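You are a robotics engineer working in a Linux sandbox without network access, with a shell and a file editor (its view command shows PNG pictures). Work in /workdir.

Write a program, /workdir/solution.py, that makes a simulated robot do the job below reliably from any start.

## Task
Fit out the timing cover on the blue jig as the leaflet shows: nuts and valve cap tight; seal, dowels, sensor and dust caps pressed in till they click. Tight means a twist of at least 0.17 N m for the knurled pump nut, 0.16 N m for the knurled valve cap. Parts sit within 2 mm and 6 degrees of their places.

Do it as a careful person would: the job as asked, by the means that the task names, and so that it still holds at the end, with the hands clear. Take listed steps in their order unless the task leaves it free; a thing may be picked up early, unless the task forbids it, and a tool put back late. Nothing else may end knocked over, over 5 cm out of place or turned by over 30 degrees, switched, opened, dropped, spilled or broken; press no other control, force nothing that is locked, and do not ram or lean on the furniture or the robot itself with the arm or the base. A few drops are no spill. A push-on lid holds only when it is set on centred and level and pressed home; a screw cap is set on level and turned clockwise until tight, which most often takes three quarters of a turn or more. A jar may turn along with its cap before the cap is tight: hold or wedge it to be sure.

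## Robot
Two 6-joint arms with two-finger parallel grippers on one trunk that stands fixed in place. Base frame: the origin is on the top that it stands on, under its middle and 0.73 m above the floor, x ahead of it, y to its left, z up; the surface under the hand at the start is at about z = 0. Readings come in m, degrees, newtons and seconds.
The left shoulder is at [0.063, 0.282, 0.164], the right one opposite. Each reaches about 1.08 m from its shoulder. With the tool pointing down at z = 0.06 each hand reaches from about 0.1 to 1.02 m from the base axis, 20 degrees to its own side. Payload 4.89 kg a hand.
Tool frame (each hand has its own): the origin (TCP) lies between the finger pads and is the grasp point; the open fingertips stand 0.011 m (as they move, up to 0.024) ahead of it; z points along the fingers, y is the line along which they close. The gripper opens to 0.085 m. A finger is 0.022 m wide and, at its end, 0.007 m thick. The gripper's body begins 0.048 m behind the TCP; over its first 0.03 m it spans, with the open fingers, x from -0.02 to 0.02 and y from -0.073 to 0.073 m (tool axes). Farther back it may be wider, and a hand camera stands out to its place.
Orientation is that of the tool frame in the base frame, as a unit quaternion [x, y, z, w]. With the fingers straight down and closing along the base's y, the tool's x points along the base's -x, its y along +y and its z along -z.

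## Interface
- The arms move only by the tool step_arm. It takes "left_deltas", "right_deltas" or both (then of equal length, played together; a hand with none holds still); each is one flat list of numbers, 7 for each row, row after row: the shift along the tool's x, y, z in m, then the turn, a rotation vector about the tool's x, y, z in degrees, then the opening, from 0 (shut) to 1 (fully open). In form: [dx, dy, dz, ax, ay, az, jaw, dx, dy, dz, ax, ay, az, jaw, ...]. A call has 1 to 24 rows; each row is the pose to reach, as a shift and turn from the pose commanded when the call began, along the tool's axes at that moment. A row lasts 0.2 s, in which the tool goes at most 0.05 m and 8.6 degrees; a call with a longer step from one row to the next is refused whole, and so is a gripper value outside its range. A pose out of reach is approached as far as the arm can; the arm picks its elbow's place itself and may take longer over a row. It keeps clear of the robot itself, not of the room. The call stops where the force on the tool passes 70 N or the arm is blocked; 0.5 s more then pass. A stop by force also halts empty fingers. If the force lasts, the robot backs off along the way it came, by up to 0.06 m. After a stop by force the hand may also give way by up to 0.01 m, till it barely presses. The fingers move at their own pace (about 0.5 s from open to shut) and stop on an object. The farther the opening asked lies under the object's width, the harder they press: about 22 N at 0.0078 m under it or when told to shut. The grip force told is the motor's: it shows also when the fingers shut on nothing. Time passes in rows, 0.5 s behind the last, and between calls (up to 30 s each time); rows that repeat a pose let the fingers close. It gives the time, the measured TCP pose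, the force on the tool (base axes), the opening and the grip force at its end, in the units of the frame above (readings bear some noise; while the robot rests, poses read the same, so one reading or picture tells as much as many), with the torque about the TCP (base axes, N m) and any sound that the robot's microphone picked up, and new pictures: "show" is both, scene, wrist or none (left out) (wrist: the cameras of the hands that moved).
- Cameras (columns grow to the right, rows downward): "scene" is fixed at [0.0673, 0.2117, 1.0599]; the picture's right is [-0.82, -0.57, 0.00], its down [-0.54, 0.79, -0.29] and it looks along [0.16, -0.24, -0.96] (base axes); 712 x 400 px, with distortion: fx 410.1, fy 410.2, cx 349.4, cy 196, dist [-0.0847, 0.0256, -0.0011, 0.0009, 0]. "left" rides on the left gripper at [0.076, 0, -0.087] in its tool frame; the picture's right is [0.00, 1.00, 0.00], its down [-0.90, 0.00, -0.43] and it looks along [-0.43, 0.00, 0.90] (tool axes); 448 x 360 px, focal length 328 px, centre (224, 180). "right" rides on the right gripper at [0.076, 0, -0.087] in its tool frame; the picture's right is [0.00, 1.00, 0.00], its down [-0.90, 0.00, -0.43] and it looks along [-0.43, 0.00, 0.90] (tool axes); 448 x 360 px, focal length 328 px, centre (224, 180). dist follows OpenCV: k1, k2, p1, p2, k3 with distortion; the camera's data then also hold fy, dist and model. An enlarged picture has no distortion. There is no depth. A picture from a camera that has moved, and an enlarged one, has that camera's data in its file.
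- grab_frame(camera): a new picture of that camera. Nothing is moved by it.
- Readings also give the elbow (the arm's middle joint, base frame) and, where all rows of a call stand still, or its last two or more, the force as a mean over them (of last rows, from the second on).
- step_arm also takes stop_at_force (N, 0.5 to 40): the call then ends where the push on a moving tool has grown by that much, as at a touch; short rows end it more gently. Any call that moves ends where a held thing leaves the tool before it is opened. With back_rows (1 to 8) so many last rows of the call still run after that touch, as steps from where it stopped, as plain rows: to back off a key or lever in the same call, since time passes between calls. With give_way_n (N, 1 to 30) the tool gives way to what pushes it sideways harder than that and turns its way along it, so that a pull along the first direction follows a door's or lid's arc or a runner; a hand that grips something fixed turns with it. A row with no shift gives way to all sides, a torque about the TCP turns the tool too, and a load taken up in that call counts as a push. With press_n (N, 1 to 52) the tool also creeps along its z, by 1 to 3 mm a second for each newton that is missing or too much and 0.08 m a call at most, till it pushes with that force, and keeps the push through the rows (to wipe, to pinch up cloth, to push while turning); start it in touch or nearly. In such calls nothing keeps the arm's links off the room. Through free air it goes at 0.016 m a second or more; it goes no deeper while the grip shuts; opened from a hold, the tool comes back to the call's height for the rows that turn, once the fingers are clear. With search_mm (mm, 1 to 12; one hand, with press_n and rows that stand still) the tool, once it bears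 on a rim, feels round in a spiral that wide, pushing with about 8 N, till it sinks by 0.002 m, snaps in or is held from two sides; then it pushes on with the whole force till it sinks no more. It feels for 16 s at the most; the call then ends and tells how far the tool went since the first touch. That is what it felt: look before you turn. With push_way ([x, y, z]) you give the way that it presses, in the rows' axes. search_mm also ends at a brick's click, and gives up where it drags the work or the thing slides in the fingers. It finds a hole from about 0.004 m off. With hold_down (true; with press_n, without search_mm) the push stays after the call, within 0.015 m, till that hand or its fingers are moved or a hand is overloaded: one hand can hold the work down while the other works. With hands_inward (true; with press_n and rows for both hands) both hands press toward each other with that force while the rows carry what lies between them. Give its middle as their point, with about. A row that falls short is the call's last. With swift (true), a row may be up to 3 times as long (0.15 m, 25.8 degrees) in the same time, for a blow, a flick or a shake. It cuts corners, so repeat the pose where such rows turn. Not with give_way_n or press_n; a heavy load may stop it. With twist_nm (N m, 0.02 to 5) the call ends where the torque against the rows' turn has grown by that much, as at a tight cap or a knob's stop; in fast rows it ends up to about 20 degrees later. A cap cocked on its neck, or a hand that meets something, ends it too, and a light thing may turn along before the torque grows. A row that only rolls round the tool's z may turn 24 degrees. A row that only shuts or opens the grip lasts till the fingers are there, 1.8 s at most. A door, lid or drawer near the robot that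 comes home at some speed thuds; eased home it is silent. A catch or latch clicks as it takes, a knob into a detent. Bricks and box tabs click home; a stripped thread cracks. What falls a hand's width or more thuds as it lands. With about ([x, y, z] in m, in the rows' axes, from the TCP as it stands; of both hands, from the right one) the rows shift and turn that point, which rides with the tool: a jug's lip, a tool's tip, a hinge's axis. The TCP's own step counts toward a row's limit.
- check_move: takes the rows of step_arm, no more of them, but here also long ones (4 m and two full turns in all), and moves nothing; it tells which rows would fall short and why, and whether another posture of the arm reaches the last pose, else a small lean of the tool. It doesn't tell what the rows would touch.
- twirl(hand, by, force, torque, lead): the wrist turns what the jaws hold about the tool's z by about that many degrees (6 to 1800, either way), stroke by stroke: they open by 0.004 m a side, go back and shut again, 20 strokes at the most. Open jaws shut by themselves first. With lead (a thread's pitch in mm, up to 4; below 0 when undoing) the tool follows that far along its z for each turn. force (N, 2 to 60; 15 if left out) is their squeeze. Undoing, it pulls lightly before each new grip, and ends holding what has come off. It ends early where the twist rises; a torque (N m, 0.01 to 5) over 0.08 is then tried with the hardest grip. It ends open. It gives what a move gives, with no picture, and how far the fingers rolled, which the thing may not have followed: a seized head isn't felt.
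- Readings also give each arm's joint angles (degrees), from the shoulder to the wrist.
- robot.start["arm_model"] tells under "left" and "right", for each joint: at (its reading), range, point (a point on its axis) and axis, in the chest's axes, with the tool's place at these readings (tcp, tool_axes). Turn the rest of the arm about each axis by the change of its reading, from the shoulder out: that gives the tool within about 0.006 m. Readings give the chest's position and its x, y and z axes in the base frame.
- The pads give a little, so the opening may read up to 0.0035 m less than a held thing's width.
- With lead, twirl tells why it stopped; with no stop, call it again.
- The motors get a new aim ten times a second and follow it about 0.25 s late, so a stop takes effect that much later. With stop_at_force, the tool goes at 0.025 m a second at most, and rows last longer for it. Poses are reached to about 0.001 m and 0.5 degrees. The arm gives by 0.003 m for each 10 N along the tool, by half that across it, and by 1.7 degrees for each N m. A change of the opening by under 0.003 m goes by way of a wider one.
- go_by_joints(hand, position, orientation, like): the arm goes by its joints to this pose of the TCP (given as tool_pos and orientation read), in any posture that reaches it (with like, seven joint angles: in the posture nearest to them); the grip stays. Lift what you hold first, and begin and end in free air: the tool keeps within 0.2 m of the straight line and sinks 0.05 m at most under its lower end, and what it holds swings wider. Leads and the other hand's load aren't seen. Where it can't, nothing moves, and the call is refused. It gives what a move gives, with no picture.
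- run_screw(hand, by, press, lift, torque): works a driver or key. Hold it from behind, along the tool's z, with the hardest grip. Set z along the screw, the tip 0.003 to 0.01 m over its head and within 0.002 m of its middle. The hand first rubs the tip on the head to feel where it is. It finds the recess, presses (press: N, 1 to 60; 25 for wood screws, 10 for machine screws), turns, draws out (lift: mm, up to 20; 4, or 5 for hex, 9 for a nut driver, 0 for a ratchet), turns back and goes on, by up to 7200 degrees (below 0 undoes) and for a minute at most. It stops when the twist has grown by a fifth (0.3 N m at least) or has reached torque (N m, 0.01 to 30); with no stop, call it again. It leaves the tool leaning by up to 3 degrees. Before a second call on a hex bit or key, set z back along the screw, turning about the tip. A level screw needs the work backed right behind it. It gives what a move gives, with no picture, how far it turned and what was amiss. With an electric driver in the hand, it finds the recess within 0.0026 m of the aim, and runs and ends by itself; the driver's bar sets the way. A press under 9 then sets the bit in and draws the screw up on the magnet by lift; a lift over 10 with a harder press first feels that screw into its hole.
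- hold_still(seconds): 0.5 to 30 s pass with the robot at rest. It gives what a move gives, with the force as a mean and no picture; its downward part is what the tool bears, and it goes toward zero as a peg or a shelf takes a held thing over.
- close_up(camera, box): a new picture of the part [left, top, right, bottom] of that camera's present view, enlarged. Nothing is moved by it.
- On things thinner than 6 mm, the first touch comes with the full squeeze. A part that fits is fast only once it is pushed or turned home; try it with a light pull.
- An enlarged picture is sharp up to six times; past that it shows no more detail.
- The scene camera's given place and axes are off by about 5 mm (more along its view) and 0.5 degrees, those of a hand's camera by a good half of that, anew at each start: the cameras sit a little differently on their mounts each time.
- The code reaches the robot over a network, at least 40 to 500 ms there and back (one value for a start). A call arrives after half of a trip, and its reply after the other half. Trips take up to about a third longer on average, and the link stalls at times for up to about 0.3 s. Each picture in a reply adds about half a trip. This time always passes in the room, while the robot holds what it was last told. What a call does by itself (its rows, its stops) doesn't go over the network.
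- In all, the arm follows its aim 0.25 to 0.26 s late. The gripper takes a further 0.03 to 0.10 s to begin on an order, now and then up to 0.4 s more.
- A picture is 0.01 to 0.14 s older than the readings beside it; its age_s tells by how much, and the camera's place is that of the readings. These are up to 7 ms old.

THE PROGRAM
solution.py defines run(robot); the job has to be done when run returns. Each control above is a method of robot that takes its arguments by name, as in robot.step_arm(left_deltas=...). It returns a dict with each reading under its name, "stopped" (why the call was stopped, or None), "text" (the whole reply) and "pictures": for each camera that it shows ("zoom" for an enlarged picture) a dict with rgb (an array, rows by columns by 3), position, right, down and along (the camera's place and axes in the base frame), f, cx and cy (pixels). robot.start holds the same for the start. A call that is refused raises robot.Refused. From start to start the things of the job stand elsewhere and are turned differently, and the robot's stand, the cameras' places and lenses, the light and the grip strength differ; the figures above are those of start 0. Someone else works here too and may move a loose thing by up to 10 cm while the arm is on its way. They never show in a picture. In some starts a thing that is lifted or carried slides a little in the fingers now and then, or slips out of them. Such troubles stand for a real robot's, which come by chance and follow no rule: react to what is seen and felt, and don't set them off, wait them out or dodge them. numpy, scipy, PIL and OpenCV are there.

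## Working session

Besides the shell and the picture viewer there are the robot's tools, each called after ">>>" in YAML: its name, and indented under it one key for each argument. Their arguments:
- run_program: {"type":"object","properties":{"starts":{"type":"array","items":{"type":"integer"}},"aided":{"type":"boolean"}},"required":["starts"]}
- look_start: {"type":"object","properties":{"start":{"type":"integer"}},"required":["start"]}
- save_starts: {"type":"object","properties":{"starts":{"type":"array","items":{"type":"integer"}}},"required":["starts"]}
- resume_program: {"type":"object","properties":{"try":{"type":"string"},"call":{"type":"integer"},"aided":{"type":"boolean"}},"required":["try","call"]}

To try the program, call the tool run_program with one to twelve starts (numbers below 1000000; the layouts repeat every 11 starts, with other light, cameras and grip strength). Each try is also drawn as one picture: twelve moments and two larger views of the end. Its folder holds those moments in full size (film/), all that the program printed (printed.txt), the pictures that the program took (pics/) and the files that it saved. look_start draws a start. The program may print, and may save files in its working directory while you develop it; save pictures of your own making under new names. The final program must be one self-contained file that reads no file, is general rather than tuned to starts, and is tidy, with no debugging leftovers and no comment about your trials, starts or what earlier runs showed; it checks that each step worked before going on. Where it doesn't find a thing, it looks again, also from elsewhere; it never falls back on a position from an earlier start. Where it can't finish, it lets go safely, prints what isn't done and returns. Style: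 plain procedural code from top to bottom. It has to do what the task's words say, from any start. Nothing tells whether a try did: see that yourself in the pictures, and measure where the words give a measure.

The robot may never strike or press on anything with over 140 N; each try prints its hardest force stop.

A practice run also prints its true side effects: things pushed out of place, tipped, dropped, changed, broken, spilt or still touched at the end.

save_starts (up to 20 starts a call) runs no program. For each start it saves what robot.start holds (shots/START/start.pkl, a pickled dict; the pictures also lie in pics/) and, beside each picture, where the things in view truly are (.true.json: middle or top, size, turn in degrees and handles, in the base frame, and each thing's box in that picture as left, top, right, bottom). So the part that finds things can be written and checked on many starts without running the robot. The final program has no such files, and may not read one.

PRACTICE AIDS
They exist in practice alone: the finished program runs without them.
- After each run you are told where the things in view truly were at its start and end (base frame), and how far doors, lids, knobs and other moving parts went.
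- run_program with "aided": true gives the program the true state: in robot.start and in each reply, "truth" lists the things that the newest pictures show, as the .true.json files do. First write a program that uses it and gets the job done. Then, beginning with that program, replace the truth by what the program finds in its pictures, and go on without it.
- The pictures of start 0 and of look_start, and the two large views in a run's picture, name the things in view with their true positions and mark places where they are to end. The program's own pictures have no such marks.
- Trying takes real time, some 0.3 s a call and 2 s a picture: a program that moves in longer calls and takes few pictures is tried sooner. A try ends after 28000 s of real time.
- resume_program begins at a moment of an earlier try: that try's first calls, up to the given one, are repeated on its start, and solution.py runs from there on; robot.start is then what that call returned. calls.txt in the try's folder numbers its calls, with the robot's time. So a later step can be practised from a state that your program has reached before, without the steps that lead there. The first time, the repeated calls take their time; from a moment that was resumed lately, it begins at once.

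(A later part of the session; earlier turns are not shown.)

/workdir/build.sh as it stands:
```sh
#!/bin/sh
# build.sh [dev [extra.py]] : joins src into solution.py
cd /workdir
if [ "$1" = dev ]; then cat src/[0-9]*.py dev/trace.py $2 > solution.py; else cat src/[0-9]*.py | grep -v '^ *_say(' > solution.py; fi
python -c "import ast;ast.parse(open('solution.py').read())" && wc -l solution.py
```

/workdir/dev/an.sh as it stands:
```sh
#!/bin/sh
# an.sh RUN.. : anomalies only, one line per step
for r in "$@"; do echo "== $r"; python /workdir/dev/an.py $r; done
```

```bash
cd /workdir && cat src/55_handling.py; cat dev/x5.py dev/trace.py
```

```text
# ----------------------------------------------------------------------------------------------------- handling

def over(job, hand, tool, way=Z):
    """The nearest pose in free air that lies some way up from a pose."""
    points = moved(tool, riding_points(job, hand))
    rises = (rise for rise in np.arange(5, 150, 4) * MM if gap_under(job["airspace"], points + rise * way) > MM)
    return shift(next(rises, 0.15) * way) @ tool


def approach(job, options):
    """Brings a hand to hover at the first of some stances that the robot accepts; gives that stance, or None."""
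    patience = len(job["refused"]) + 8
    for stance in options:
        hand, hover = stance["hand"], stance["hover"]
        if len(job["refused"]) < patience and not was_refused(job, stance["joints"]):
            job["jaw"][use(job, hand)] = 0 if job["held"][hand] else stance["opening"]
            entry = max((over(job, hand, hover, way) for way in (Z, -hover[:3, 2])),
                        key=functools.partial(elbow_room, job, hand))
            path = route(job, hand, entry, [hover, stance["tool"]])
            if path:
                return stance if follow(job, hand, path) and not creep(job, hand, hover) else None
            job["refused"].append(stance["joints"])
    return None


def elbow_room(job, hand, tool):
    return min(body_gap(job, hand, tool, riding_points(job, hand)), 4 * BODY_MARGIN)


def withdraw(job, hand, back):
    """Draws the tool back a little and then into free air, upward or along itself; False if something held it."""
    tool, paths = job["tool"][hand], []
    for share, way in [(1, Z)] + [(share, -tool[:3, 2]) for share in (1, 0.3, 0)]:
        clear = shift(share * back) @ tool
        paths.append(straight(tool, clear, 4 * MM) + straight(clear, over(job, hand, clear, way)))
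    paths[:2] = sorted(paths[:2], key=lambda path: -elbow_room(job, hand, path[-1]))
    for path in paths:
        if min(elbow_room(job, hand, pose) for pose in path) == 4 * BODY_MARGIN or can_follow(job, hand, path):
            break
    return not play(job, hand, path[:MAX_ROWS], stop_at_force=12)["stopped"]


def shut(job, hand, name, tool):
    """Shuts the fingers on a part at a pose of the tool, so that they meet it softly; False if they do not hold it."""
    job["jaw"][hand] = 0
    play(job, hand, [tool] * 4, [width_of(name) + 3 * MM, width_of(name) - 1.5 * MM])
    return has_hold(job, hand, name)


def has_hold(job, hand, name):
    return job["jaw"][hand] == 0 and abs(job["width"][hand] + MM - width_of(name)) < 3.5 * MM


def let_go(job, hand, opening):
    """Opens the fingers and draws the hand away from what they held."""
    job["held"][hand] = None
    set_jaw(job, hand, opening)
    withdraw(job, hand, -0.025 * job["tool"][hand][:3, 2])


def pick_up(job, part, plan):
    """From where it hovers, the hand takes a part and lifts it into free air; False if it does not hold it then."""
    hand, name = plan["hand"], part["name"]
    middle, radius = middle_of(name, plan["pose"]), shape_of(name)["radius"]
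    patches = patches_of([take_view(job, hand, middle, radius + 10 * MM)], middle, radius + 10 * MM, radius / 40)
    pose = fit_pose(name, plan["pose"], patches, job["fixed"], (4, 3, 2, 2),
                    (plan["pose"], np.diag([1 / MM, 1 / MM, 50 / MM, 3000, 3000, 100])))
    tool = pose @ inverse(plan["pose"]) @ plan["tool"]
    if likeness(name, pose, patches, job["fixed"]) < 0.55 * part["score"]:
        return False
    if not creep(job, hand, tool) and shut(job, hand, name, tool):
        offset = (inverse(job["felt"][hand]) @ tool)[:3, 3] * (1, 0, 1)
        job["held"][hand] = dict(name=name, pose=shift(offset) @ inverse(tool) @ pose)
        job["loose"] = without(job["loose"], [part])
        chart(job)
        if withdraw(job, hand, 0.02 * Z) and has_hold(job, hand, name):
            return True
        job["loose"].append(part)
        chart(job)
        if has_hold(job, hand, name):
            creep(job, hand, tool, 5 * MM, 2)
    if job["width"][hand] > 3 * MM:
        job["refused"].append(plan["joints"])
    let_go(job, hand, plan["opening"])
    return False


def take(job, part, place):
    """Picks a part up by the best plan that the robot accepts; gives that plan, or None if the part is not in hand."""
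    for _ in range(3):
        plans = plans_for(job, part, place)
        plan = approach(job, plans)
        if plan:
            return plan if pick_up(job, part, plan) else None
        if not plans:
            part["hemmed in"] = True
            break
    return None


def put_down(job, plan):
    """Sets the held part down at a bare place; if it has slipped out of the fingers, notes where to look for it."""
    hand, held = plan["hand"], job["held"][plan["hand"]]
    name, grip, put = held["name"], dict(plan["grip"]), None
    if abs(grip["pitch"]) < STEEP:
        grip["tool"] = inverse(held["pose"])
    for picky, spot in itertools.product((True, False), free_spots(job, hand, name, job["tool"][hand][:3, 3])):
        if has_hold(job, hand, name) and not put:
            maps = room_maps(job, None)
            puts = bench_stances(job, hand, name, [spot], grip, maps)
            if picky and abs(grip["pitch"]) > STEEP:
                puts = with_way_on(job, hand, name, spot, grip, puts, maps)
            put = approach(job, handiest(puts.values(), job["joints"][hand]))
    if has_hold(job, hand, name):
        tool = job["tool"][hand]
        rest = put["tool"] if put else shift(-gap_under(job["fixed"], moved(tool, riding_points(job, hand))) * Z) @ tool
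        creep(job, hand, shift(-8 * MM * Z) @ rest, 14 * MM, 2)
        job["loose"].append(dict(name=name, pose=job["tool"][hand] @ held["pose"], score=1.0))
        chart(job)
    job["last seen"][name] = job["tool"][hand][:3, 3]
    let_go(job, hand, (put or plan)["opening"])


def check_hold(job, hand):
    """Looks how the held part sits between the fingers and notes it; False if it had better be gripped anew.

    The fingers' pads leave it free to slide, to swing about the line between them and, if round, to turn on its axis.
    """
    held = job["held"][hand]
    name, radius = held["name"], shape_of(held["name"])["radius"]
    middle = middle_of(name, job["felt"][hand] @ held["pose"])
    view = take_view(job, hand, middle, radius + 10 * MM)
    coarse, sharp = (patches_of([view], middle, radius + 20 * MM, radius / count) for count in (30, 90))
    (x, y, z), axis = view["tool"][:3, :3].T, (view["tool"] @ held["pose"])[:3, 2]
    firmness = np.zeros((6, 6))
    firmness[:3, :3] = x / MM, 10 * y / MM, 3 * z / MM
    firmness[3:, 3:] = 300 * np.cross(y, axis), 20 * y, (300 if "azimuths" in PARTS[name] else 6) * axis
    fits = []
    for slide, swung in ((0, 0), (3, 0), (-3, 0), (0, 16), (0, -16)):
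        guess = view["tool"] @ shift(slide * MM * X) @ about(0.018 * Z, turn(Y, swung)) @ held["pose"]
        pose = fit_pose(name, guess, coarse, job["fixed"], (3, 3, 2, 2), (guess, firmness))
        pose = fit_pose(name, pose, sharp, job["fixed"], (5, 4, 3, 2, 2), (guess, firmness))
        score = likeness(name, pose, coarse, job["fixed"]) + 0.1 * (slide == swung == 0)
        fits.append((score, inverse(view["tool"]) @ pose))
    score, pose = max(fits, key=lambda fit: fit[0])
    _say("hold", score, (middle_of(name, pose) - middle_of(name, held["pose"])) * 1000, np.degrees(rotation_of(pose @ inverse(held["pose"]))))
    measured = "holes" in PARTS[name] and score > PROVEN
    steady = (distance(middle_of(name, pose), middle_of(name, held["pose"])) < 1.8 * MM
              and angle_between(pose[:3, 2], held["pose"][:3, 2]) < 4)
    if measured or score > LIKELY and not steady:
        held["pose"] = pose
    return measured or steady and score > CHANCE


def push_down(job, hand, force, **options):
    """Presses straight down with a force."""
    play(job, hand, [job["tool"][hand]] * 6, press_n=force, push_way=(-job["tool"][hand][2, :3]).tolist(), **options)


def set_in(job, hand, put):
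    """Lowers the held part into its seat; False if it stays out.

    Where it catches, it is lifted and tried again a little to one side, and then the tool feels round for the way in.
    """
    name, held = job["held"][hand]["name"], job["held"][hand]["pose"]
    part, pose = PARTS[name], put["tool"] @ held
    seated = shift((put["seat"] - pose)[:3, 3]) @ about(pose[:3, 3], swing(pose[:3, 2], Z)) @ put["tool"]
    seated = put["seat"] @ inverse(held) if "holes" in part else seated
    stop = put["drop"] + part["proud"] * MM
    for count in range(part["tries"] + 2):
        goal = shift(moved(turn(Z, 137.5 * count), 0.35 * MM * math.sqrt(count) * X)) @ seated
        creep(job, hand, shift((part["travel"] + 3) * MM * Z) @ goal, force=10 if count else 3)
        creep(job, hand, shift((stop if put["drop"] else stop - 3 * MM) * Z) @ goal, 1.0, 3)
        _say("stop", (job["felt"][hand] - shift(stop * Z) @ seated)[:3, 3] * 1000)
        if count >= part["tries"] and has_hold(job, hand, name) and (job["felt"][hand] - seated)[2, 3] > stop + SLACK:
            push_down(job, hand, 10, search_mm=3)
            _say("searched", (job["felt"][hand] - shift(stop * Z) @ seated)[:3, 3] * 1000)
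        if not has_hold(job, hand, name) or (job["felt"][hand] - seated)[2, 3] < stop + SLACK:
            return True
    return False


def screw_home(job, hand, name, put):
    """Turns a part clockwise on its thread, stroke by stroke, till it twice resists the twist; False if it does not."""
    start, pace = shift((job["felt"][hand] - put["tool"])[2, 3] * Z) @ put["tool"], 7.5
    for _ in range(3600 // put["stroke"]):
        if not has_hold(job, hand, name):
            break
        stroke = [shift(-LEAD * angle / 360 * Z) @ about(put["seat"][:3, 3], turn(Z, -angle)) @ start
                  for angle in np.arange(pace, put["stroke"] + 1, pace)[:20]]
        stopped = play(job, hand, stroke, twist_nm=TIGHT + np.clip(job["load"][hand][5], 0, 0.15))["stopped"]
        resisted = "torque" in (stopped or "")
        if resisted and pace < 2:
            return True
        done = angle_between(start[:3, 1], job["tool"][hand][:3, 1])
        start = shift(max(-LEAD * done / 360, (put["tool"] - start)[2, 3]) * Z) @ start
        job["jaw"][hand] = put["opening"]
        play(job, hand, [job["tool"][hand]] * 2 + stroke[:int(done / pace)][::-1] + [start] * 2)
        shut(job, hand, name, start)
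        pace = 1.5 if resisted else 7.5
    return False


def has_clicked(job):
    return [sound for sound in job["heard"] if sound in ("snap", "pop")][-1:] == ["snap"]


def feel_top(job, hand, name, puts):
    """Touches a part in its seat with the fingertips and presses it home if need be; gives how high it then stands."""
    part, shape, options = PARTS[name], shape_of(name), []
    opening, pressed = part["probe"] * MM, part["fix"] == "press"
    for put in puts:
        tool = shift(moved(put["seat"], shape["height"] * Z) - put["tool"][:3, 3]) @ put["tool"]
        x, y, z = moved(inverse(tool) @ put["seat"], shape["surface"]).T
        under = (abs(x) < FINGER[0][0]) & (abs(y) > opening / 2) & (abs(y) < opening / 2 + FINGER[0][1])
        tool = tool @ shift((z[under].min() - tips_ahead(opening)) * Z)
        options.append(dict(put, tool=tool, hover=shift((part["travel"] + 6) * MM * Z) @ tool, opening=opening))
    stance = approach(job, handiest(options, job["joints"][hand]))
    if not stance:
        withdraw(job, hand, 0.01 * Z)
        return math.inf
    creep(job, hand, shift((3 if pressed else -4) * MM * Z) @ stance["tool"], 8 * MM, 3)
    for force in (25, 35, 45) if pressed else (10,):
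        excess = (job["felt"][hand] - stance["tool"])[2, 3]
        _say("top", excess * 1000)
        if (excess > SLACK or pressed and not has_clicked(job)) and -3 * MM < excess < (9 if pressed else 4) * MM:
            push_down(job, hand, force)
            play(job, hand, straight(job["tool"][hand], shift((force / 2 + 3) * MM * Z) @ job["felt"][hand], 4 * MM))
            creep(job, hand, shift(-4 * MM * Z) @ stance["tool"], 8 * MM, 3)
    excess = (job["felt"][hand] - stance["tool"])[2, 3]
    withdraw(job, hand, 0.01 * Z)
    return excess


def make_fast(job, hand, name, put, puts):
    """Screws or presses home the part in its seat, lets go and feels whether it is in; False if not, or not fast."""
    fix = PARTS[name]["fix"]
    for tries_left in (2, 1, 0):
        tight = fix != "screw" or screw_home(job, hand, name, put)
        let_go(job, hand, put["opening"])
        excess = feel_top(job, hand, name, puts)
        if abs(excess) < 2 * MM and tight and (fix != "press" or has_clicked(job)):
            return True
        on_thread = fix == "screw" and -2 * MM < excess < (PARTS[name]["proud"] + 2) * MM
        put = approach(job, puts) if on_thread and tries_left else None
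        if not put:
            break
        if not creep(job, hand, shift(excess * Z) @ put["tool"]):
            shut(job, hand, name, job["tool"][hand])
    return False


def install(job, plan, fussy):
    """Carries the held part to its seat, makes it fast and checks it; False if it is not in and fast after that.

    While fussy, it does not set in a part that has slid in the fingers. One that has slipped out right over its seat
    may have gone in all the same.
    """
    hand, name = plan["hand"], job["held"][plan["hand"]]["name"]
    put, job["heard"] = approach(job, plan["puts"]), []
    part = dict(name=name, pose=plan["puts"][0]["seat"], score=1.0)
    if not has_hold(job, hand, name):
        if distance((job["tool"][hand] @ job["held"][hand]["pose"])[:2, 3], part["pose"][:2, 3]) > 5 * MM:
            return False
    elif not put or not check_hold(job, hand) and fussy:
        return False
    elif not set_in(job, hand, put):
        withdraw(job, hand, PARTS[name]["travel"] * MM * Z)
        check_hold(job, hand)
        return False
    job["loose"].append(part)
    chart(job)
    if not make_fast(job, hand, name, put or plan["puts"][0], plan["puts"]):
        return False
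    job["fitted"].append(part)
    job["loose"] = [other for other in job["loose"] if other["name"] in still_needed(job) and not overlap(part, other)]
    chart(job)
    return True

# practice only: lets each part fall once, to exercise the recovery
def _dev(robot):
    global pick_up
    rng=np.random.default_rng(int(np.asarray(robot.start['pictures']['scene']['rgb']).sum()))
    groups=[(0,),(1,),(2,),(3,),(4,),(10,11),(12,),(13,14)]
    chosen=[STEPS[k] for k in (7,)+sum((groups[g] for g in sorted(rng.choice(8,4,replace=False))),())]
    STEPS[:]=chosen+[s for s in STEPS if s not in chosen]
    real,done=pick_up,set()
    def pick_up(job,part,plan):
        ok=real(job,part,plan); name,hand=part['name'],plan['hand']
        if ok and name not in done and 'seat' in plan['puts'][0]:
            done.add(name); tool=job['tool'][hand]; flat=name in('crank seal','chain guide','pump liner','pump flange')
            share=rng.uniform(.2,.85) if flat or rng.random()<.35 else 0
            at=shift(share*(plan['puts'][0]['tool']-tool)[:3,3]*(1,1,0))@tool
            for _ in range(12):
                a=rng.uniform(0,6.3); goal=over(job,hand,about(at[:3,3],turn((np.cos(a),np.sin(a),0),rng.uniform(0,12) if flat else rng.uniform(30,45)))@at)
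                if travel(job,hand,goal): break
            set_jaw(job,hand,width_of(name)+.02); play(job,hand,[job['tool'][hand]]*5); set_jaw(job,hand,0); _say('DROPPED',name,job['tool'][hand]); put_down(job,plan); return False
        return ok
    job=new_job(robot)
    if get_to_know(job):
        for step in chosen: fit_step(job,*step)
    for hand in HANDS: park(job,hand)
_LIMIT=1900


# ---- development only: records calls and traces functions
import pickle as _pk, time as _tm, traceback as _tb
class _Stream:
    def __init__(s): s.n=0; s.f=None
    def __len__(s): return s.n
    def append(s,x):
        s.f=s.f or open('log.pkl','wb'); _pk.dump(x,s.f); s.f.flush(); s.n+=1
_FINE=0; _LOG=_Stream(); _TXT=[]; _JOB={}; _T=[0.0]
def _fmt(v):
    if isinstance(v,dict) and 'name' in v and 'pose' in v:
        return f"<{v['name']} {v.get('score',0):.2f} {np.round(middle_of(v['name'],v['pose'])*1000,1).tolist()} T{angle_between(v['pose'][:3,2],Z):.1f}>"
    if isinstance(v,dict) and 'puts' in v:
        return f"<plan {v['hand']} pitch{v['grip']['pitch']} grip{v['grip']['cost']:.1f} cost{v['cost']:.1f} put{v['puts'][0]['cost']:.1f} drop{v['puts'][0].get('drop')} stroke{v['puts'][0].get('stroke')}>"
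    if isinstance(v,dict): return '<view>' if 'camera' in v else '{}'
    if isinstance(v,np.ndarray): return str(np.round(np.r_[v[:3,3]*1000,angle_between(v[:3,2],Z)],1).tolist()) if v.shape==(4,4) else str(np.round(v,4 if abs(v).max()<1 and _FINE else 1).tolist()) if v.size<7 else f'a{v.shape}'
    if isinstance(v,(list,tuple)):
        n=1 if v and isinstance(v[0],dict) and 'name' not in v[0] else 25
        return '['+', '.join(_fmt(x) for x in v[:n])+(f' ..{len(v)}' if len(v)>n else '')+']'
    if isinstance(v,(float,np.floating)): return f'{v:.4f}'
    return str(v)
def _say(*a): _TXT.append(f"[{len(_LOG)-1} {_T[0]:.0f}s] "+' '.join(_fmt(x) for x in a))
def _light(v):
    if isinstance(v,dict): return {k:_light(x) for k,x in v.items() if k not in('robot','airspace','ground','fixed','views','rgb','open')}
    if isinstance(v,(list,tuple)): return type(v)(_light(x) for x in v[:3 if len(v) and isinstance(v[0],dict) and 'hover' in v[0] else 40])
    return v
_EV=[]
def _trace(name):
    f=globals()[name]
    def g(*a,**k):
        n=len(_LOG); t=_tm.process_time(); before=_light(_JOB.get('job',{}))
        if name in _ENTER: _say('>>',name,*[x for x in a if x is not _JOB.get('job')])
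        r=f(*a,**k)
        if name=='new_job': _JOB['job']=r; return r
        _say(name,*[x for x in a if x is not _JOB.get('job') and name not in('spot_parts','fit_lens')],'->',r,f'(from {n}, cpu {_tm.process_time()-t:.1f})')
        _EV.append((name,n,len(_LOG),before,_light([x for x in a if x is not _JOB.get('job') and not(isinstance(x,np.ndarray) and x.size>1e5)]),_light(r)))
        return r
    globals()[name]=g
class _Rec:
    def __init__(s,robot): s.r=robot; s.start=robot.start; s.Refused=robot.Refused; _LOG.append(('start',{},robot.start,0))
    def __getattr__(s,n):
        f=getattr(s.r,n)
        def g(**k):
            t=_tm.time()
            if _T[0]>globals().get('_LIMIT',3200): raise RuntimeError('time limit')
            try: r=f(**k)
            except s.Refused as e:
                _LOG.append((n,k,{'text':'REFUSED '+str(e),'stopped':None},0)); _say('REFUSED',n,str(e)); raise
            _LOG.append((n,k,r,_tm.time()-t)); _T[0]=r.get('t',_T[0])
            if n=='check_move' and 'fall short' in r['text']: _say('   check:',r['text'][:170])
            elif n not in('check_move','grab_frame','close_up'):
                extra=[l for l in r['text'].split('\n') if not l.startswith(('t:','left_','right_','chest','left joints','right joints'))]
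                hand=k.get('hand') or ('left' if 'left_deltas' in k else 'right')
                opts={a:b for a,b in k.items() if 'deltas' not in a and a!='swift'}
                if extra or opts: _say('  ',n,str(opts)[:90],np.array(r[hand+'_tool_pos'])*1000,'F',np.array(r[hand+'_contact_force']),'Tz',r[hand+'_torque'][2],'w',r[hand+'_gripper_width'],' | '.join(extra).replace("the force on the tool changed by as much as was asked; the commanded pose now lies on the row's line, as far along as the tool got",'touch')[:330])
            return r
        return g
_ENTER=('fit_step',)
for _n in 'new_job find_jig fit_lens find_boards spot_parts inspect plans_for pick_up check_hold install set_in put_down press_home screw_home feel_top fit_step'.split():
    if _n in globals(): _trace(_n)
def _save():
    import resource; _say('maxrss',resource.getrusage(0).ru_maxrss//1024,'cpu',round(_tm.process_time()))
    _pk.dump(_EV,open('events.pkl','wb')); open('trace.txt','w').write('\n'.join(_TXT)+'\n')
_fit=fit_step
def fit_step(job,name,place):
    if not _fit(job,name,place): print('FAILED',name); job['fitted'].append(dict(name='dowel',pose=shift((.7,1.3,0)),score=1.))
    _save(); return True
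_run=run
def run(robot):
    try: (globals().get('_dev') or _run)(_Rec(robot))
    except Exception: _say(_tb.format_exc()); print(_tb.format_exc()[-700:])
    finally:
        _save()
```

```bash
cd /workdir && ./build.sh && dev/an.sh 016_start111 016_start112 016_start115 016_start116 016_start118 016_start120 | cut -c1-1200; grep -n -v "check:" runs/016_start110/trace.txt | sed -n 1,30p | cut -c1-330; grep "check:" runs/016_start110/trace.txt | cut -d' ' -f3- | sed 's/[0-9.]\+/N/g' | sort | uniq -c | sort -rn | head
```

```text
2049 solution.py
== 016_start111
survey spot15 | PISTON@102 put spot2 . | GUIDE@165 put spot3 <the held thing left the tool>@203 pick_upFAIL@205 .*2 | LINER@233 i0.66T18 put spot2 . | ROTOR@296 put spot3 spot5 spot11*2 fit_stepFAIL@499 | CAP@499 pick_upFAIL@513 inspNone put spot1 spot4 i0.79T89 benchL-45c60 pick_upFAIL@596 i0.86T87 benchL-75c66 put i0.96T88 benchL-45c41 put . | CAP@663 spot0 spot2 .
== 016_start112
survey spot15 | PISTON@109 put spot3 i0.90T100 benchL-45c43 put . | GUIDE@198 put spot2 inspNone spot7 inspNone spot13*2 fit_stepFAIL@452 | LINER@452 i0.67T32 put spot2 i0.66T28 . | SENSOR@519 planL-30c32 put spot2 i0.65T95 benchL-45c53 put . S | CAP@615 put . | CAP@674 spot2 i0.91T89 benchR-45c48 put .
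== 016_start115
survey spot15 | PISTON@110 put spot1 . | LINER@174 put spot2 . | ROTOR@230 inspNone spot3 thud@263 put spot4 . | SENSOR@303 put spot1 i0.55T97 benchR105c100 put i0.72T97 benchL-45c42 <the held thing left the tool>@382 put spot0 spot6 i0.71T98 benchL-45c42 put . | CAP@492 planL-15c30 put . | CAP@543 spot1 spot3 i0.81T90 benchL-120c89 put i0.97T87 benchL-45c41 put . S
== 016_start116
survey spot16 | PISTON@120 put spot5 i0.77T100 benchR105c88 put i0.79T100 benchR52c43 benchR-75c65 put i0.84T100 benchR52c50 put .*3 S | LINER@247 i0.66T26 put spot1 spot7 i0.61T6 . | ROTOR@363 i0.59T0 put spot3 i0.70T144 NOPLAN benchR0c0 put i0.68T143 NOPLAN benchR0c0 put i0.67T143 NOPLAN benchR0c0 put i0.69T143 NOPLAN benchR0c0 put i0.68T143 NOPLAN benchR0c0 put i0.62T143 NOPLAN benchR0c0 put i0.62T143 NOPLAN benchR0c0 put i0.61T143 NOPLAN benchR0c0 put i0.61T143 NOPLAN benchR0c0 put i0.61T143 NOPLAN benchR0c0 put i0.62T143 NOPLAN benchR0c0 put i0.61T143 NOPLAN benchR0c0 put i0.61T143 NOPLAN benchR0c0 put fit_stepFAIL@797 | FLANGE@797 put spot1 i0.67T30 . | SENSOR@857 planR-15c28 put spot0 spot4 i0.73T97 benchL-45c43 put .
== 016_start118
survey spot15 | PISTON@116 put spot4 inspNone i0.64T110 NOPLAN inspNone spot0 spot7 i0.65T110 NOPLAN spot0 spot7 inspNone spot18 i0.59T110 NOPLAN inspNone fit_stepFAIL@427 | GUIDE@427 benchL-45c41 put*2 spot2 i0.76T18 NOPLAN benchL0c0 put i0.79T20 NOPLAN spot2 spot7 i0.86T14 NOPLAN benchL0c5 put i0.77T18 NOPLAN spot2 spot7 NOPLAN fit_stepFAIL@661 | FLANGE@661 put spot4 i0.70T41 . | DOWEL@724 put . S | DOWEL@776 spot2 i0.92T89 benchL52c56 put . S | SENSOR@839 planL-30c32 thud@857 put spot2 i0.67T98 NOPLAN benchL-30c20 put i0.76T98 benchL-45c43 <the held thing left the tool>@915 put spot2 i0.65T98 benchL-90c66 put inspNone spot1 spot3 i0.67T98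 benchL90c66 put i0.68T98 benchL-90c66 put i0.65T98 benchL-90c66 put i0.64T98 benchL-90c66 put i0.65T98 benchL-52c51 put .
== 016_start120
survey spot15 | PISTON@116 thud@134 put spot4 inspNone*4 spot7 inspNone*4 spot15 inspNone spot15 inspNone fit_stepFAIL@417 | GUIDE@417 put spot2 .*3 S . S set_inFAIL@484 installFAIL@486 put . | LINER@518 put spot3 . | FLANGE@576 put spot2 . | DOWEL@640 put . S . S | DOWEL@695 spot3 i0.84T89 benchL90c65 put i0.87T93 benchL52c47 put . S
1:[5 5s] find_jig -> [349.5, -95.1, 0.0, 0.0] (from 1, cpu 2.4)
2:[64 61s] fit_lens -> [{} ..3] (from 65, cpu 6.9)
3:[117 118s] fit_lens -> [{} ..3] (from 118, cpu 6.2)
4:[117 118s] find_boards [<view> ..35] [348.9, -93.0, -0.0, 0.0] -> [[338.0, -420.0, 0.0, 0.0], [338.1, 200.0, 0.0, 0.0]] (from 118, cpu 4.0)
5:[117 118s] spot_parts -> [<valve cap 1.04 [313.1, -397.9, 27.5] T0.0>, <chain guide 1.01 [434.1, 160.0, 22.1] T3.9>, <pump nut 0.96 [495.0, -400.9, 13.1] T0.0>, <dowel 0.93 [99.7, 64.3, 13.0] T0.0>, <pump rotor 0.91 [179.0, -532.1, 22.0] T0.0>, <crank seal 0.91 [401.0, 274.1, 29.9] T0.0>, <pump nut 0.87 [452.3, -255.9, 25.1] T
6:[117 118s] >> fit_step valve piston [-130, -30, 18.3000]
7:[128 161s] inspect <valve piston 0.76 [232.7, -519.1, 21.0] T0.0> -> <valve piston 0.68 [232.9, -519.0, 21.0] T0.0> (from 118, cpu 3.2)
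8:[128 161s] plans_for <valve piston 0.68 [232.9, -519.0, 21.0] T0.0> [-130, -30, 18.3000] -> [<plan right pitch-15 grip9.0 cost19.7 put8.9 drop0.007 stroke0> ..210] (from 129, cpu 8.3)
9:[131 174s]    step_arm {'stop_at_force': 4} [251.3, -522.3, 97.2] F [0.0, 0.8, -0.6] Tz 0.0100 w 0.0219 
10:[133 177s]    step_arm {'stop_at_force': 4} [240.1, -520.1, 53.2] F [0.1, 0.3, 0.3] Tz 0.0500 w 0.0219 
11:[135 188s]    step_arm {'stop_at_force': 12} [240.2, -520.2, 125.7] F [0.0, 0.3, -0.9] Tz -0.0100 w 0.0084 
12:[135 188s] pick_up <valve piston 0.68 [232.9, -519.0, 21.0] T0.0> <plan right pitch-15 grip9.0 cost19.7 put8.9 drop0.007 stroke0> -> True (from 132, cpu 0.1)
13:[140 194s] DROPPED valve piston [239.6, -520.5, 131.1, 143.6]
14:[143 198s]    step_arm {'stop_at_force': 12} [245.2, -506.5, 156.0] F [0.7, -0.2, -0.1] Tz -0.0100 w 0.0229 
15:[143 198s] put_down <plan right pitch-15 grip9.0 cost19.7 put8.9 drop0.007 stroke0> -> None (from 141, cpu 0.1)
467:[595 199s] spot_parts -> [] (from 596, cpu 0.5)
1682:[1810 291s] spot_parts -> [] (from 1811, cpu 0.8)
3985:[4144 1005s] spot_parts -> [<crank seal 1.09 [400.7, 274.2, 29.9] T0.0>, <chain guide 1.06 [434.2, 159.5, 22.0] T0.0>, <dust cap 1.03 [82.0, 113.1, 11.2] T0.0>, <dowel 0.83 [99.5, 64.6, 12.9] T0.0>, <dust cap 0.82 [143.2, 126.0, 11.2] T0.0>, <crank sensor 0.81 [206.1, 338.3, 21.5] T0.0>, <pump liner 0.62 [194.4, -48.5, 40.8
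4106:[4266 1038s] inspect <valve piston 0.55 [533.8, -55.2, 28.5] T100.0> -> None (from 4145, cpu 16.8)
6409:[6606 1564s] spot_parts -> [<crank seal 0.99 [400.9, 274.2, 29.9] T0.0>, <chain guide 0.98 [434.0, 159.5, 22.0] T0.0>, <dowel 0.89 [99.5, 64.8, 12.9] T0.0>, <dust cap 0.87 [81.9, 113.4, 11.2] T0.0>, <dust cap 0.86 [143.2, 126.7, 11.2] T0.0>, <crank sensor 0.75 [206.0, 338.6, 21.5] T0.0>, <pump liner 0.65 [499.5, -106.1, 61.
6530:[6728 1597s] inspect <valve piston 0.59 [180.9, -90.9, 37.9] T23.6> -> None (from 6607, cpu 19.9)
6531:[6728 1597s] fit_step valve piston [-130, -30, 18.3000] -> False (from 118, cpu 1509.1)
6532:[6728 1597s] maxrss 358 cpu 1576
6533:[6728 1597s] >> fit_step chain guide [0, 63.4000, 42.8000]
6539:[6739 1635s] inspect <chain guide 0.98 [434.0, 159.5, 22.0] T0.0> -> <chain guide 1.01 [434.1, 159.5, 22.0] T0.0> (from 6729, cpu 2.9)
6540:[6739 1635s] plans_for <chain guide 1.01 [434.1, 159.5, 22.0] T0.0> [0, 63.4000, 42.8000] -> [<plan left pitch0 grip0.0 cost0.5 put0.4 drop0.0 stroke0> ..4] (from 6740, cpu 0.9)
6546:[6747 1642s]    step_arm {'stop_at_force': 4} [434.0, 159.6, 86.9] F [0.0, 0.0, 0.1] Tz 0.0000 w 0.0394 
6547:[6749 1646s]    step_arm {'stop_at_force': 4} [434.4, 159.6, 41.1] F [0.0, 0.4, 0.8] Tz 0.0100 w 0.0394 
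6548:[6751 1651s]    step_arm {'stop_at_force': 12} [434.2, 159.4, 99.0] F [-0.3, -1.3, 0.1] Tz 0.0000 w 0.0247 
6549:[6751 1651s] pick_up <chain guide 1.01 [434.1, 159.5, 22.0] T0.0> <plan left pitch0 grip0.0 cost0.5 put0.4 drop0.0 stroke0> -> True (from 6748, cpu 0.1)
    844    check: right hand would fall short: row N, N, N, N, N, N, N, N, N, N, N, N, N, N, N, N, N, N, N, N (row N: joint N at its end (N is at the shoulder); short by N m
    831    check: right hand would fall short: row N, N, N, N, N, N, N, N, N, N, N, N, N, N, N, N, N, N, N (row N: joint N at its end (N is at the shoulder); short by N m and
    730    check: right hand would fall short: row N, N, N, N, N, N, N, N, N, N, N, N, N, N, N (row N: joint N at its end (N is at the shoulder); short by N m and N degrees; an
    717    check: right hand would fall short: row N, N, N, N, N, N, N, N, N, N, N, N, N, N, N, N, N (row N: joint N at its end (N is at the shoulder); short by N m and N deg
    628    check: right hand would fall short: row N, N, N, N, N, N, N, N, N, N, N, N, N, N, N, N, N, N, N, N, N (row N: joint N at its end (N is at the shoulder); short by N
    581    check: right hand would fall short: row N, N, N, N, N, N, N, N, N, N, N, N, N, N, N, N, N, N (row N: joint N at its end (N is at the shoulder); short by N m and N
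    552    check: right hand would fall short: row N, N, N, N, N, N, N, N, N, N, N, N, N, N, N, N, N, N, N, N, N, N (row N: joint N at its end (N is at the shoulder); short by
    447    check: right hand would fall short: row N, N, N, N, N, N, N, N, N, N, N, N, N, N (row N: joint N at its end (N is at the shoulder); short by N m and N degrees; anothe
    413    check: right hand would fall short: row N, N, N, N, N, N, N, N, N, N, N, N, N, N, N, N, N, N, N, N, N, N, N, N (row N: joint N at its end (N is at the shoulder); 
    391    check: right hand would fall short: row N, N, N, N, N, N, N, N, N, N, N, N, N, N, N, N, N, N, N, N, N, N, N (row N: joint N at its end (N is at the shoulder); shor
```

```bash
cd /workdir && cat dev/show.py; python dev/show.py 016_start110 135 147 | cut -c1-900; sed -n 16,20p runs/016_start110/trace.txt
```

```text
"""show.py RUN a b : readings of calls a..b"""
from lib import *
np.set_printoptions(precision=1,suppress=True,linewidth=200)
log=load(sys.argv[1]); job=blank_job()
for i in range(int(sys.argv[2]),min(int(sys.argv[3])+1,len(log))):
    n,k,r,_=log[i]; S.noted(job,r)
    h=k.get('hand') or k.get('camera') or ('left' if 'left_deltas' in k else 'right')
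    if 't' not in r:
        if n!='check_move': print(i,n)
        continue
    extra=[l for l in r['text'].split('\n') if not l.startswith(('t:','left_','right_','chest'))]
    T=job['felt'][h]
    print(i,'%.0f'%r['t'],{a:b for a,b in k.items() if 'deltas' not in a and a not in('hand','push_way','about','swift')} or '',T[:3,3]*1000,'F',np.array(r[h+'_contact_force']),'T',r[h+'_torque'],'w%.1f'%(1000*r[h+'_gripper_width']),'j6 %.0f'%r[h+'_joint angles'][6],' | '.join(extra).replace("the force on the tool changed by as much as was asked; the commanded pose now lies on the row's line, as far along as the tool got",'touch')[:400])
135 188 {'stop_at_force': 12} [ 240.2 -520.2  125.7] F [ 0.   0.3 -0.9] T [0.01, 0.01, -0.01] w8.4 j6 136 right joints allow a turn about the tool's z of: [30.0, -310.0]
137 190  [ 239.5 -520.3  131.5] F [-0.3  0.6 -0.4] T [-0.01, 0.01, 0.0] w8.4 j6 168 right joints allow a turn about the tool's z of: [0.0, -340.0]
138 192  [ 239.5 -520.3  131.5] F [-0.2 -0.2  0.3] T [0.02, -0.03, 0.0] w28.8 j6 168 right joints allow a turn about the tool's z of: [0.0, -340.0]
139 193  [ 239.5 -520.3  131.5] F [0.  0.3 0.3] T [-0.03, -0.02, 0.03] w28.8 j6 168 right joints allow a turn about the tool's z of: [0.0, -340.0]
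140 194  [ 239.5 -520.3  131.5] F [ 0.1 -0.6  0.1] T [0.04, 0.03, 0.01] w0.0 j6 168 right joints allow a turn about the tool's z of: [0.0, -340.0]
141 196  [ 239.5 -520.3  131.4] F [-1.2  0.  -0.3] T [0.01, 0.03, 0.02] w22.9 j6 168 right joints allow a turn about the tool's z of: [0.0, -340.0]
143 198 {'stop_at_force': 12} [ 245.2 -506.5  156. ] F [ 0.7 -0.2 -0.1] T [-0.01, -0.01, -0.01] w22.9 j6 173 right joints allow a turn about the tool's z of: [0.0, -340.0]
144 199  [ 245.2 -506.5  156. ] F [0.1 0.1 0. ] T [0.01, 0.04, -0.01] w85.3 j6 173 right joints allow a turn about the tool's z of: [0.0, -340.0]
[145 199s]    check: right hand would fall short: row 1, 2, 3, 4, 5, 6, 7, 8, 9, 10, 11, 12 (row 1: joint 6 at its end (1 is at the shoulder); short by 0.046 m and 0.0 degrees; another postur
[146 199s]    check: right hand would fall short: row 1, 2, 3, 4, 5, 6, 7, 8, 9, 10, 11, 12 (row 1: joint 6 at its end (1 is at the shoulder); short by 0.066 m and 0.0 degrees; another postur
[147 199s]    check: right hand would fall short: row 1, 2, 3, 4, 5, 6, 7, 8, 9, 10, 11 (row 1: joint 6 at its end (1 is at the shoulder); short by 0.086 m and 0.0 degrees; another posture of
[148 199s]    check: right hand would fall short: row 1, 2, 3, 4, 5, 6, 7, 8, 9, 10, 11, 12 (row 1: joint 6 at its end (1 is at the shoulder); short by 0.046 m and 0.0 degrees; another postur
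[149 199s]    check: right hand would fall short: row 1, 2, 3, 4, 5, 6, 7, 8, 9, 10, 11, 12 (row 1: joint 6 at its end (1 is at the shoulder); short by 0.086 m and 0.0 degrees; another postur
```

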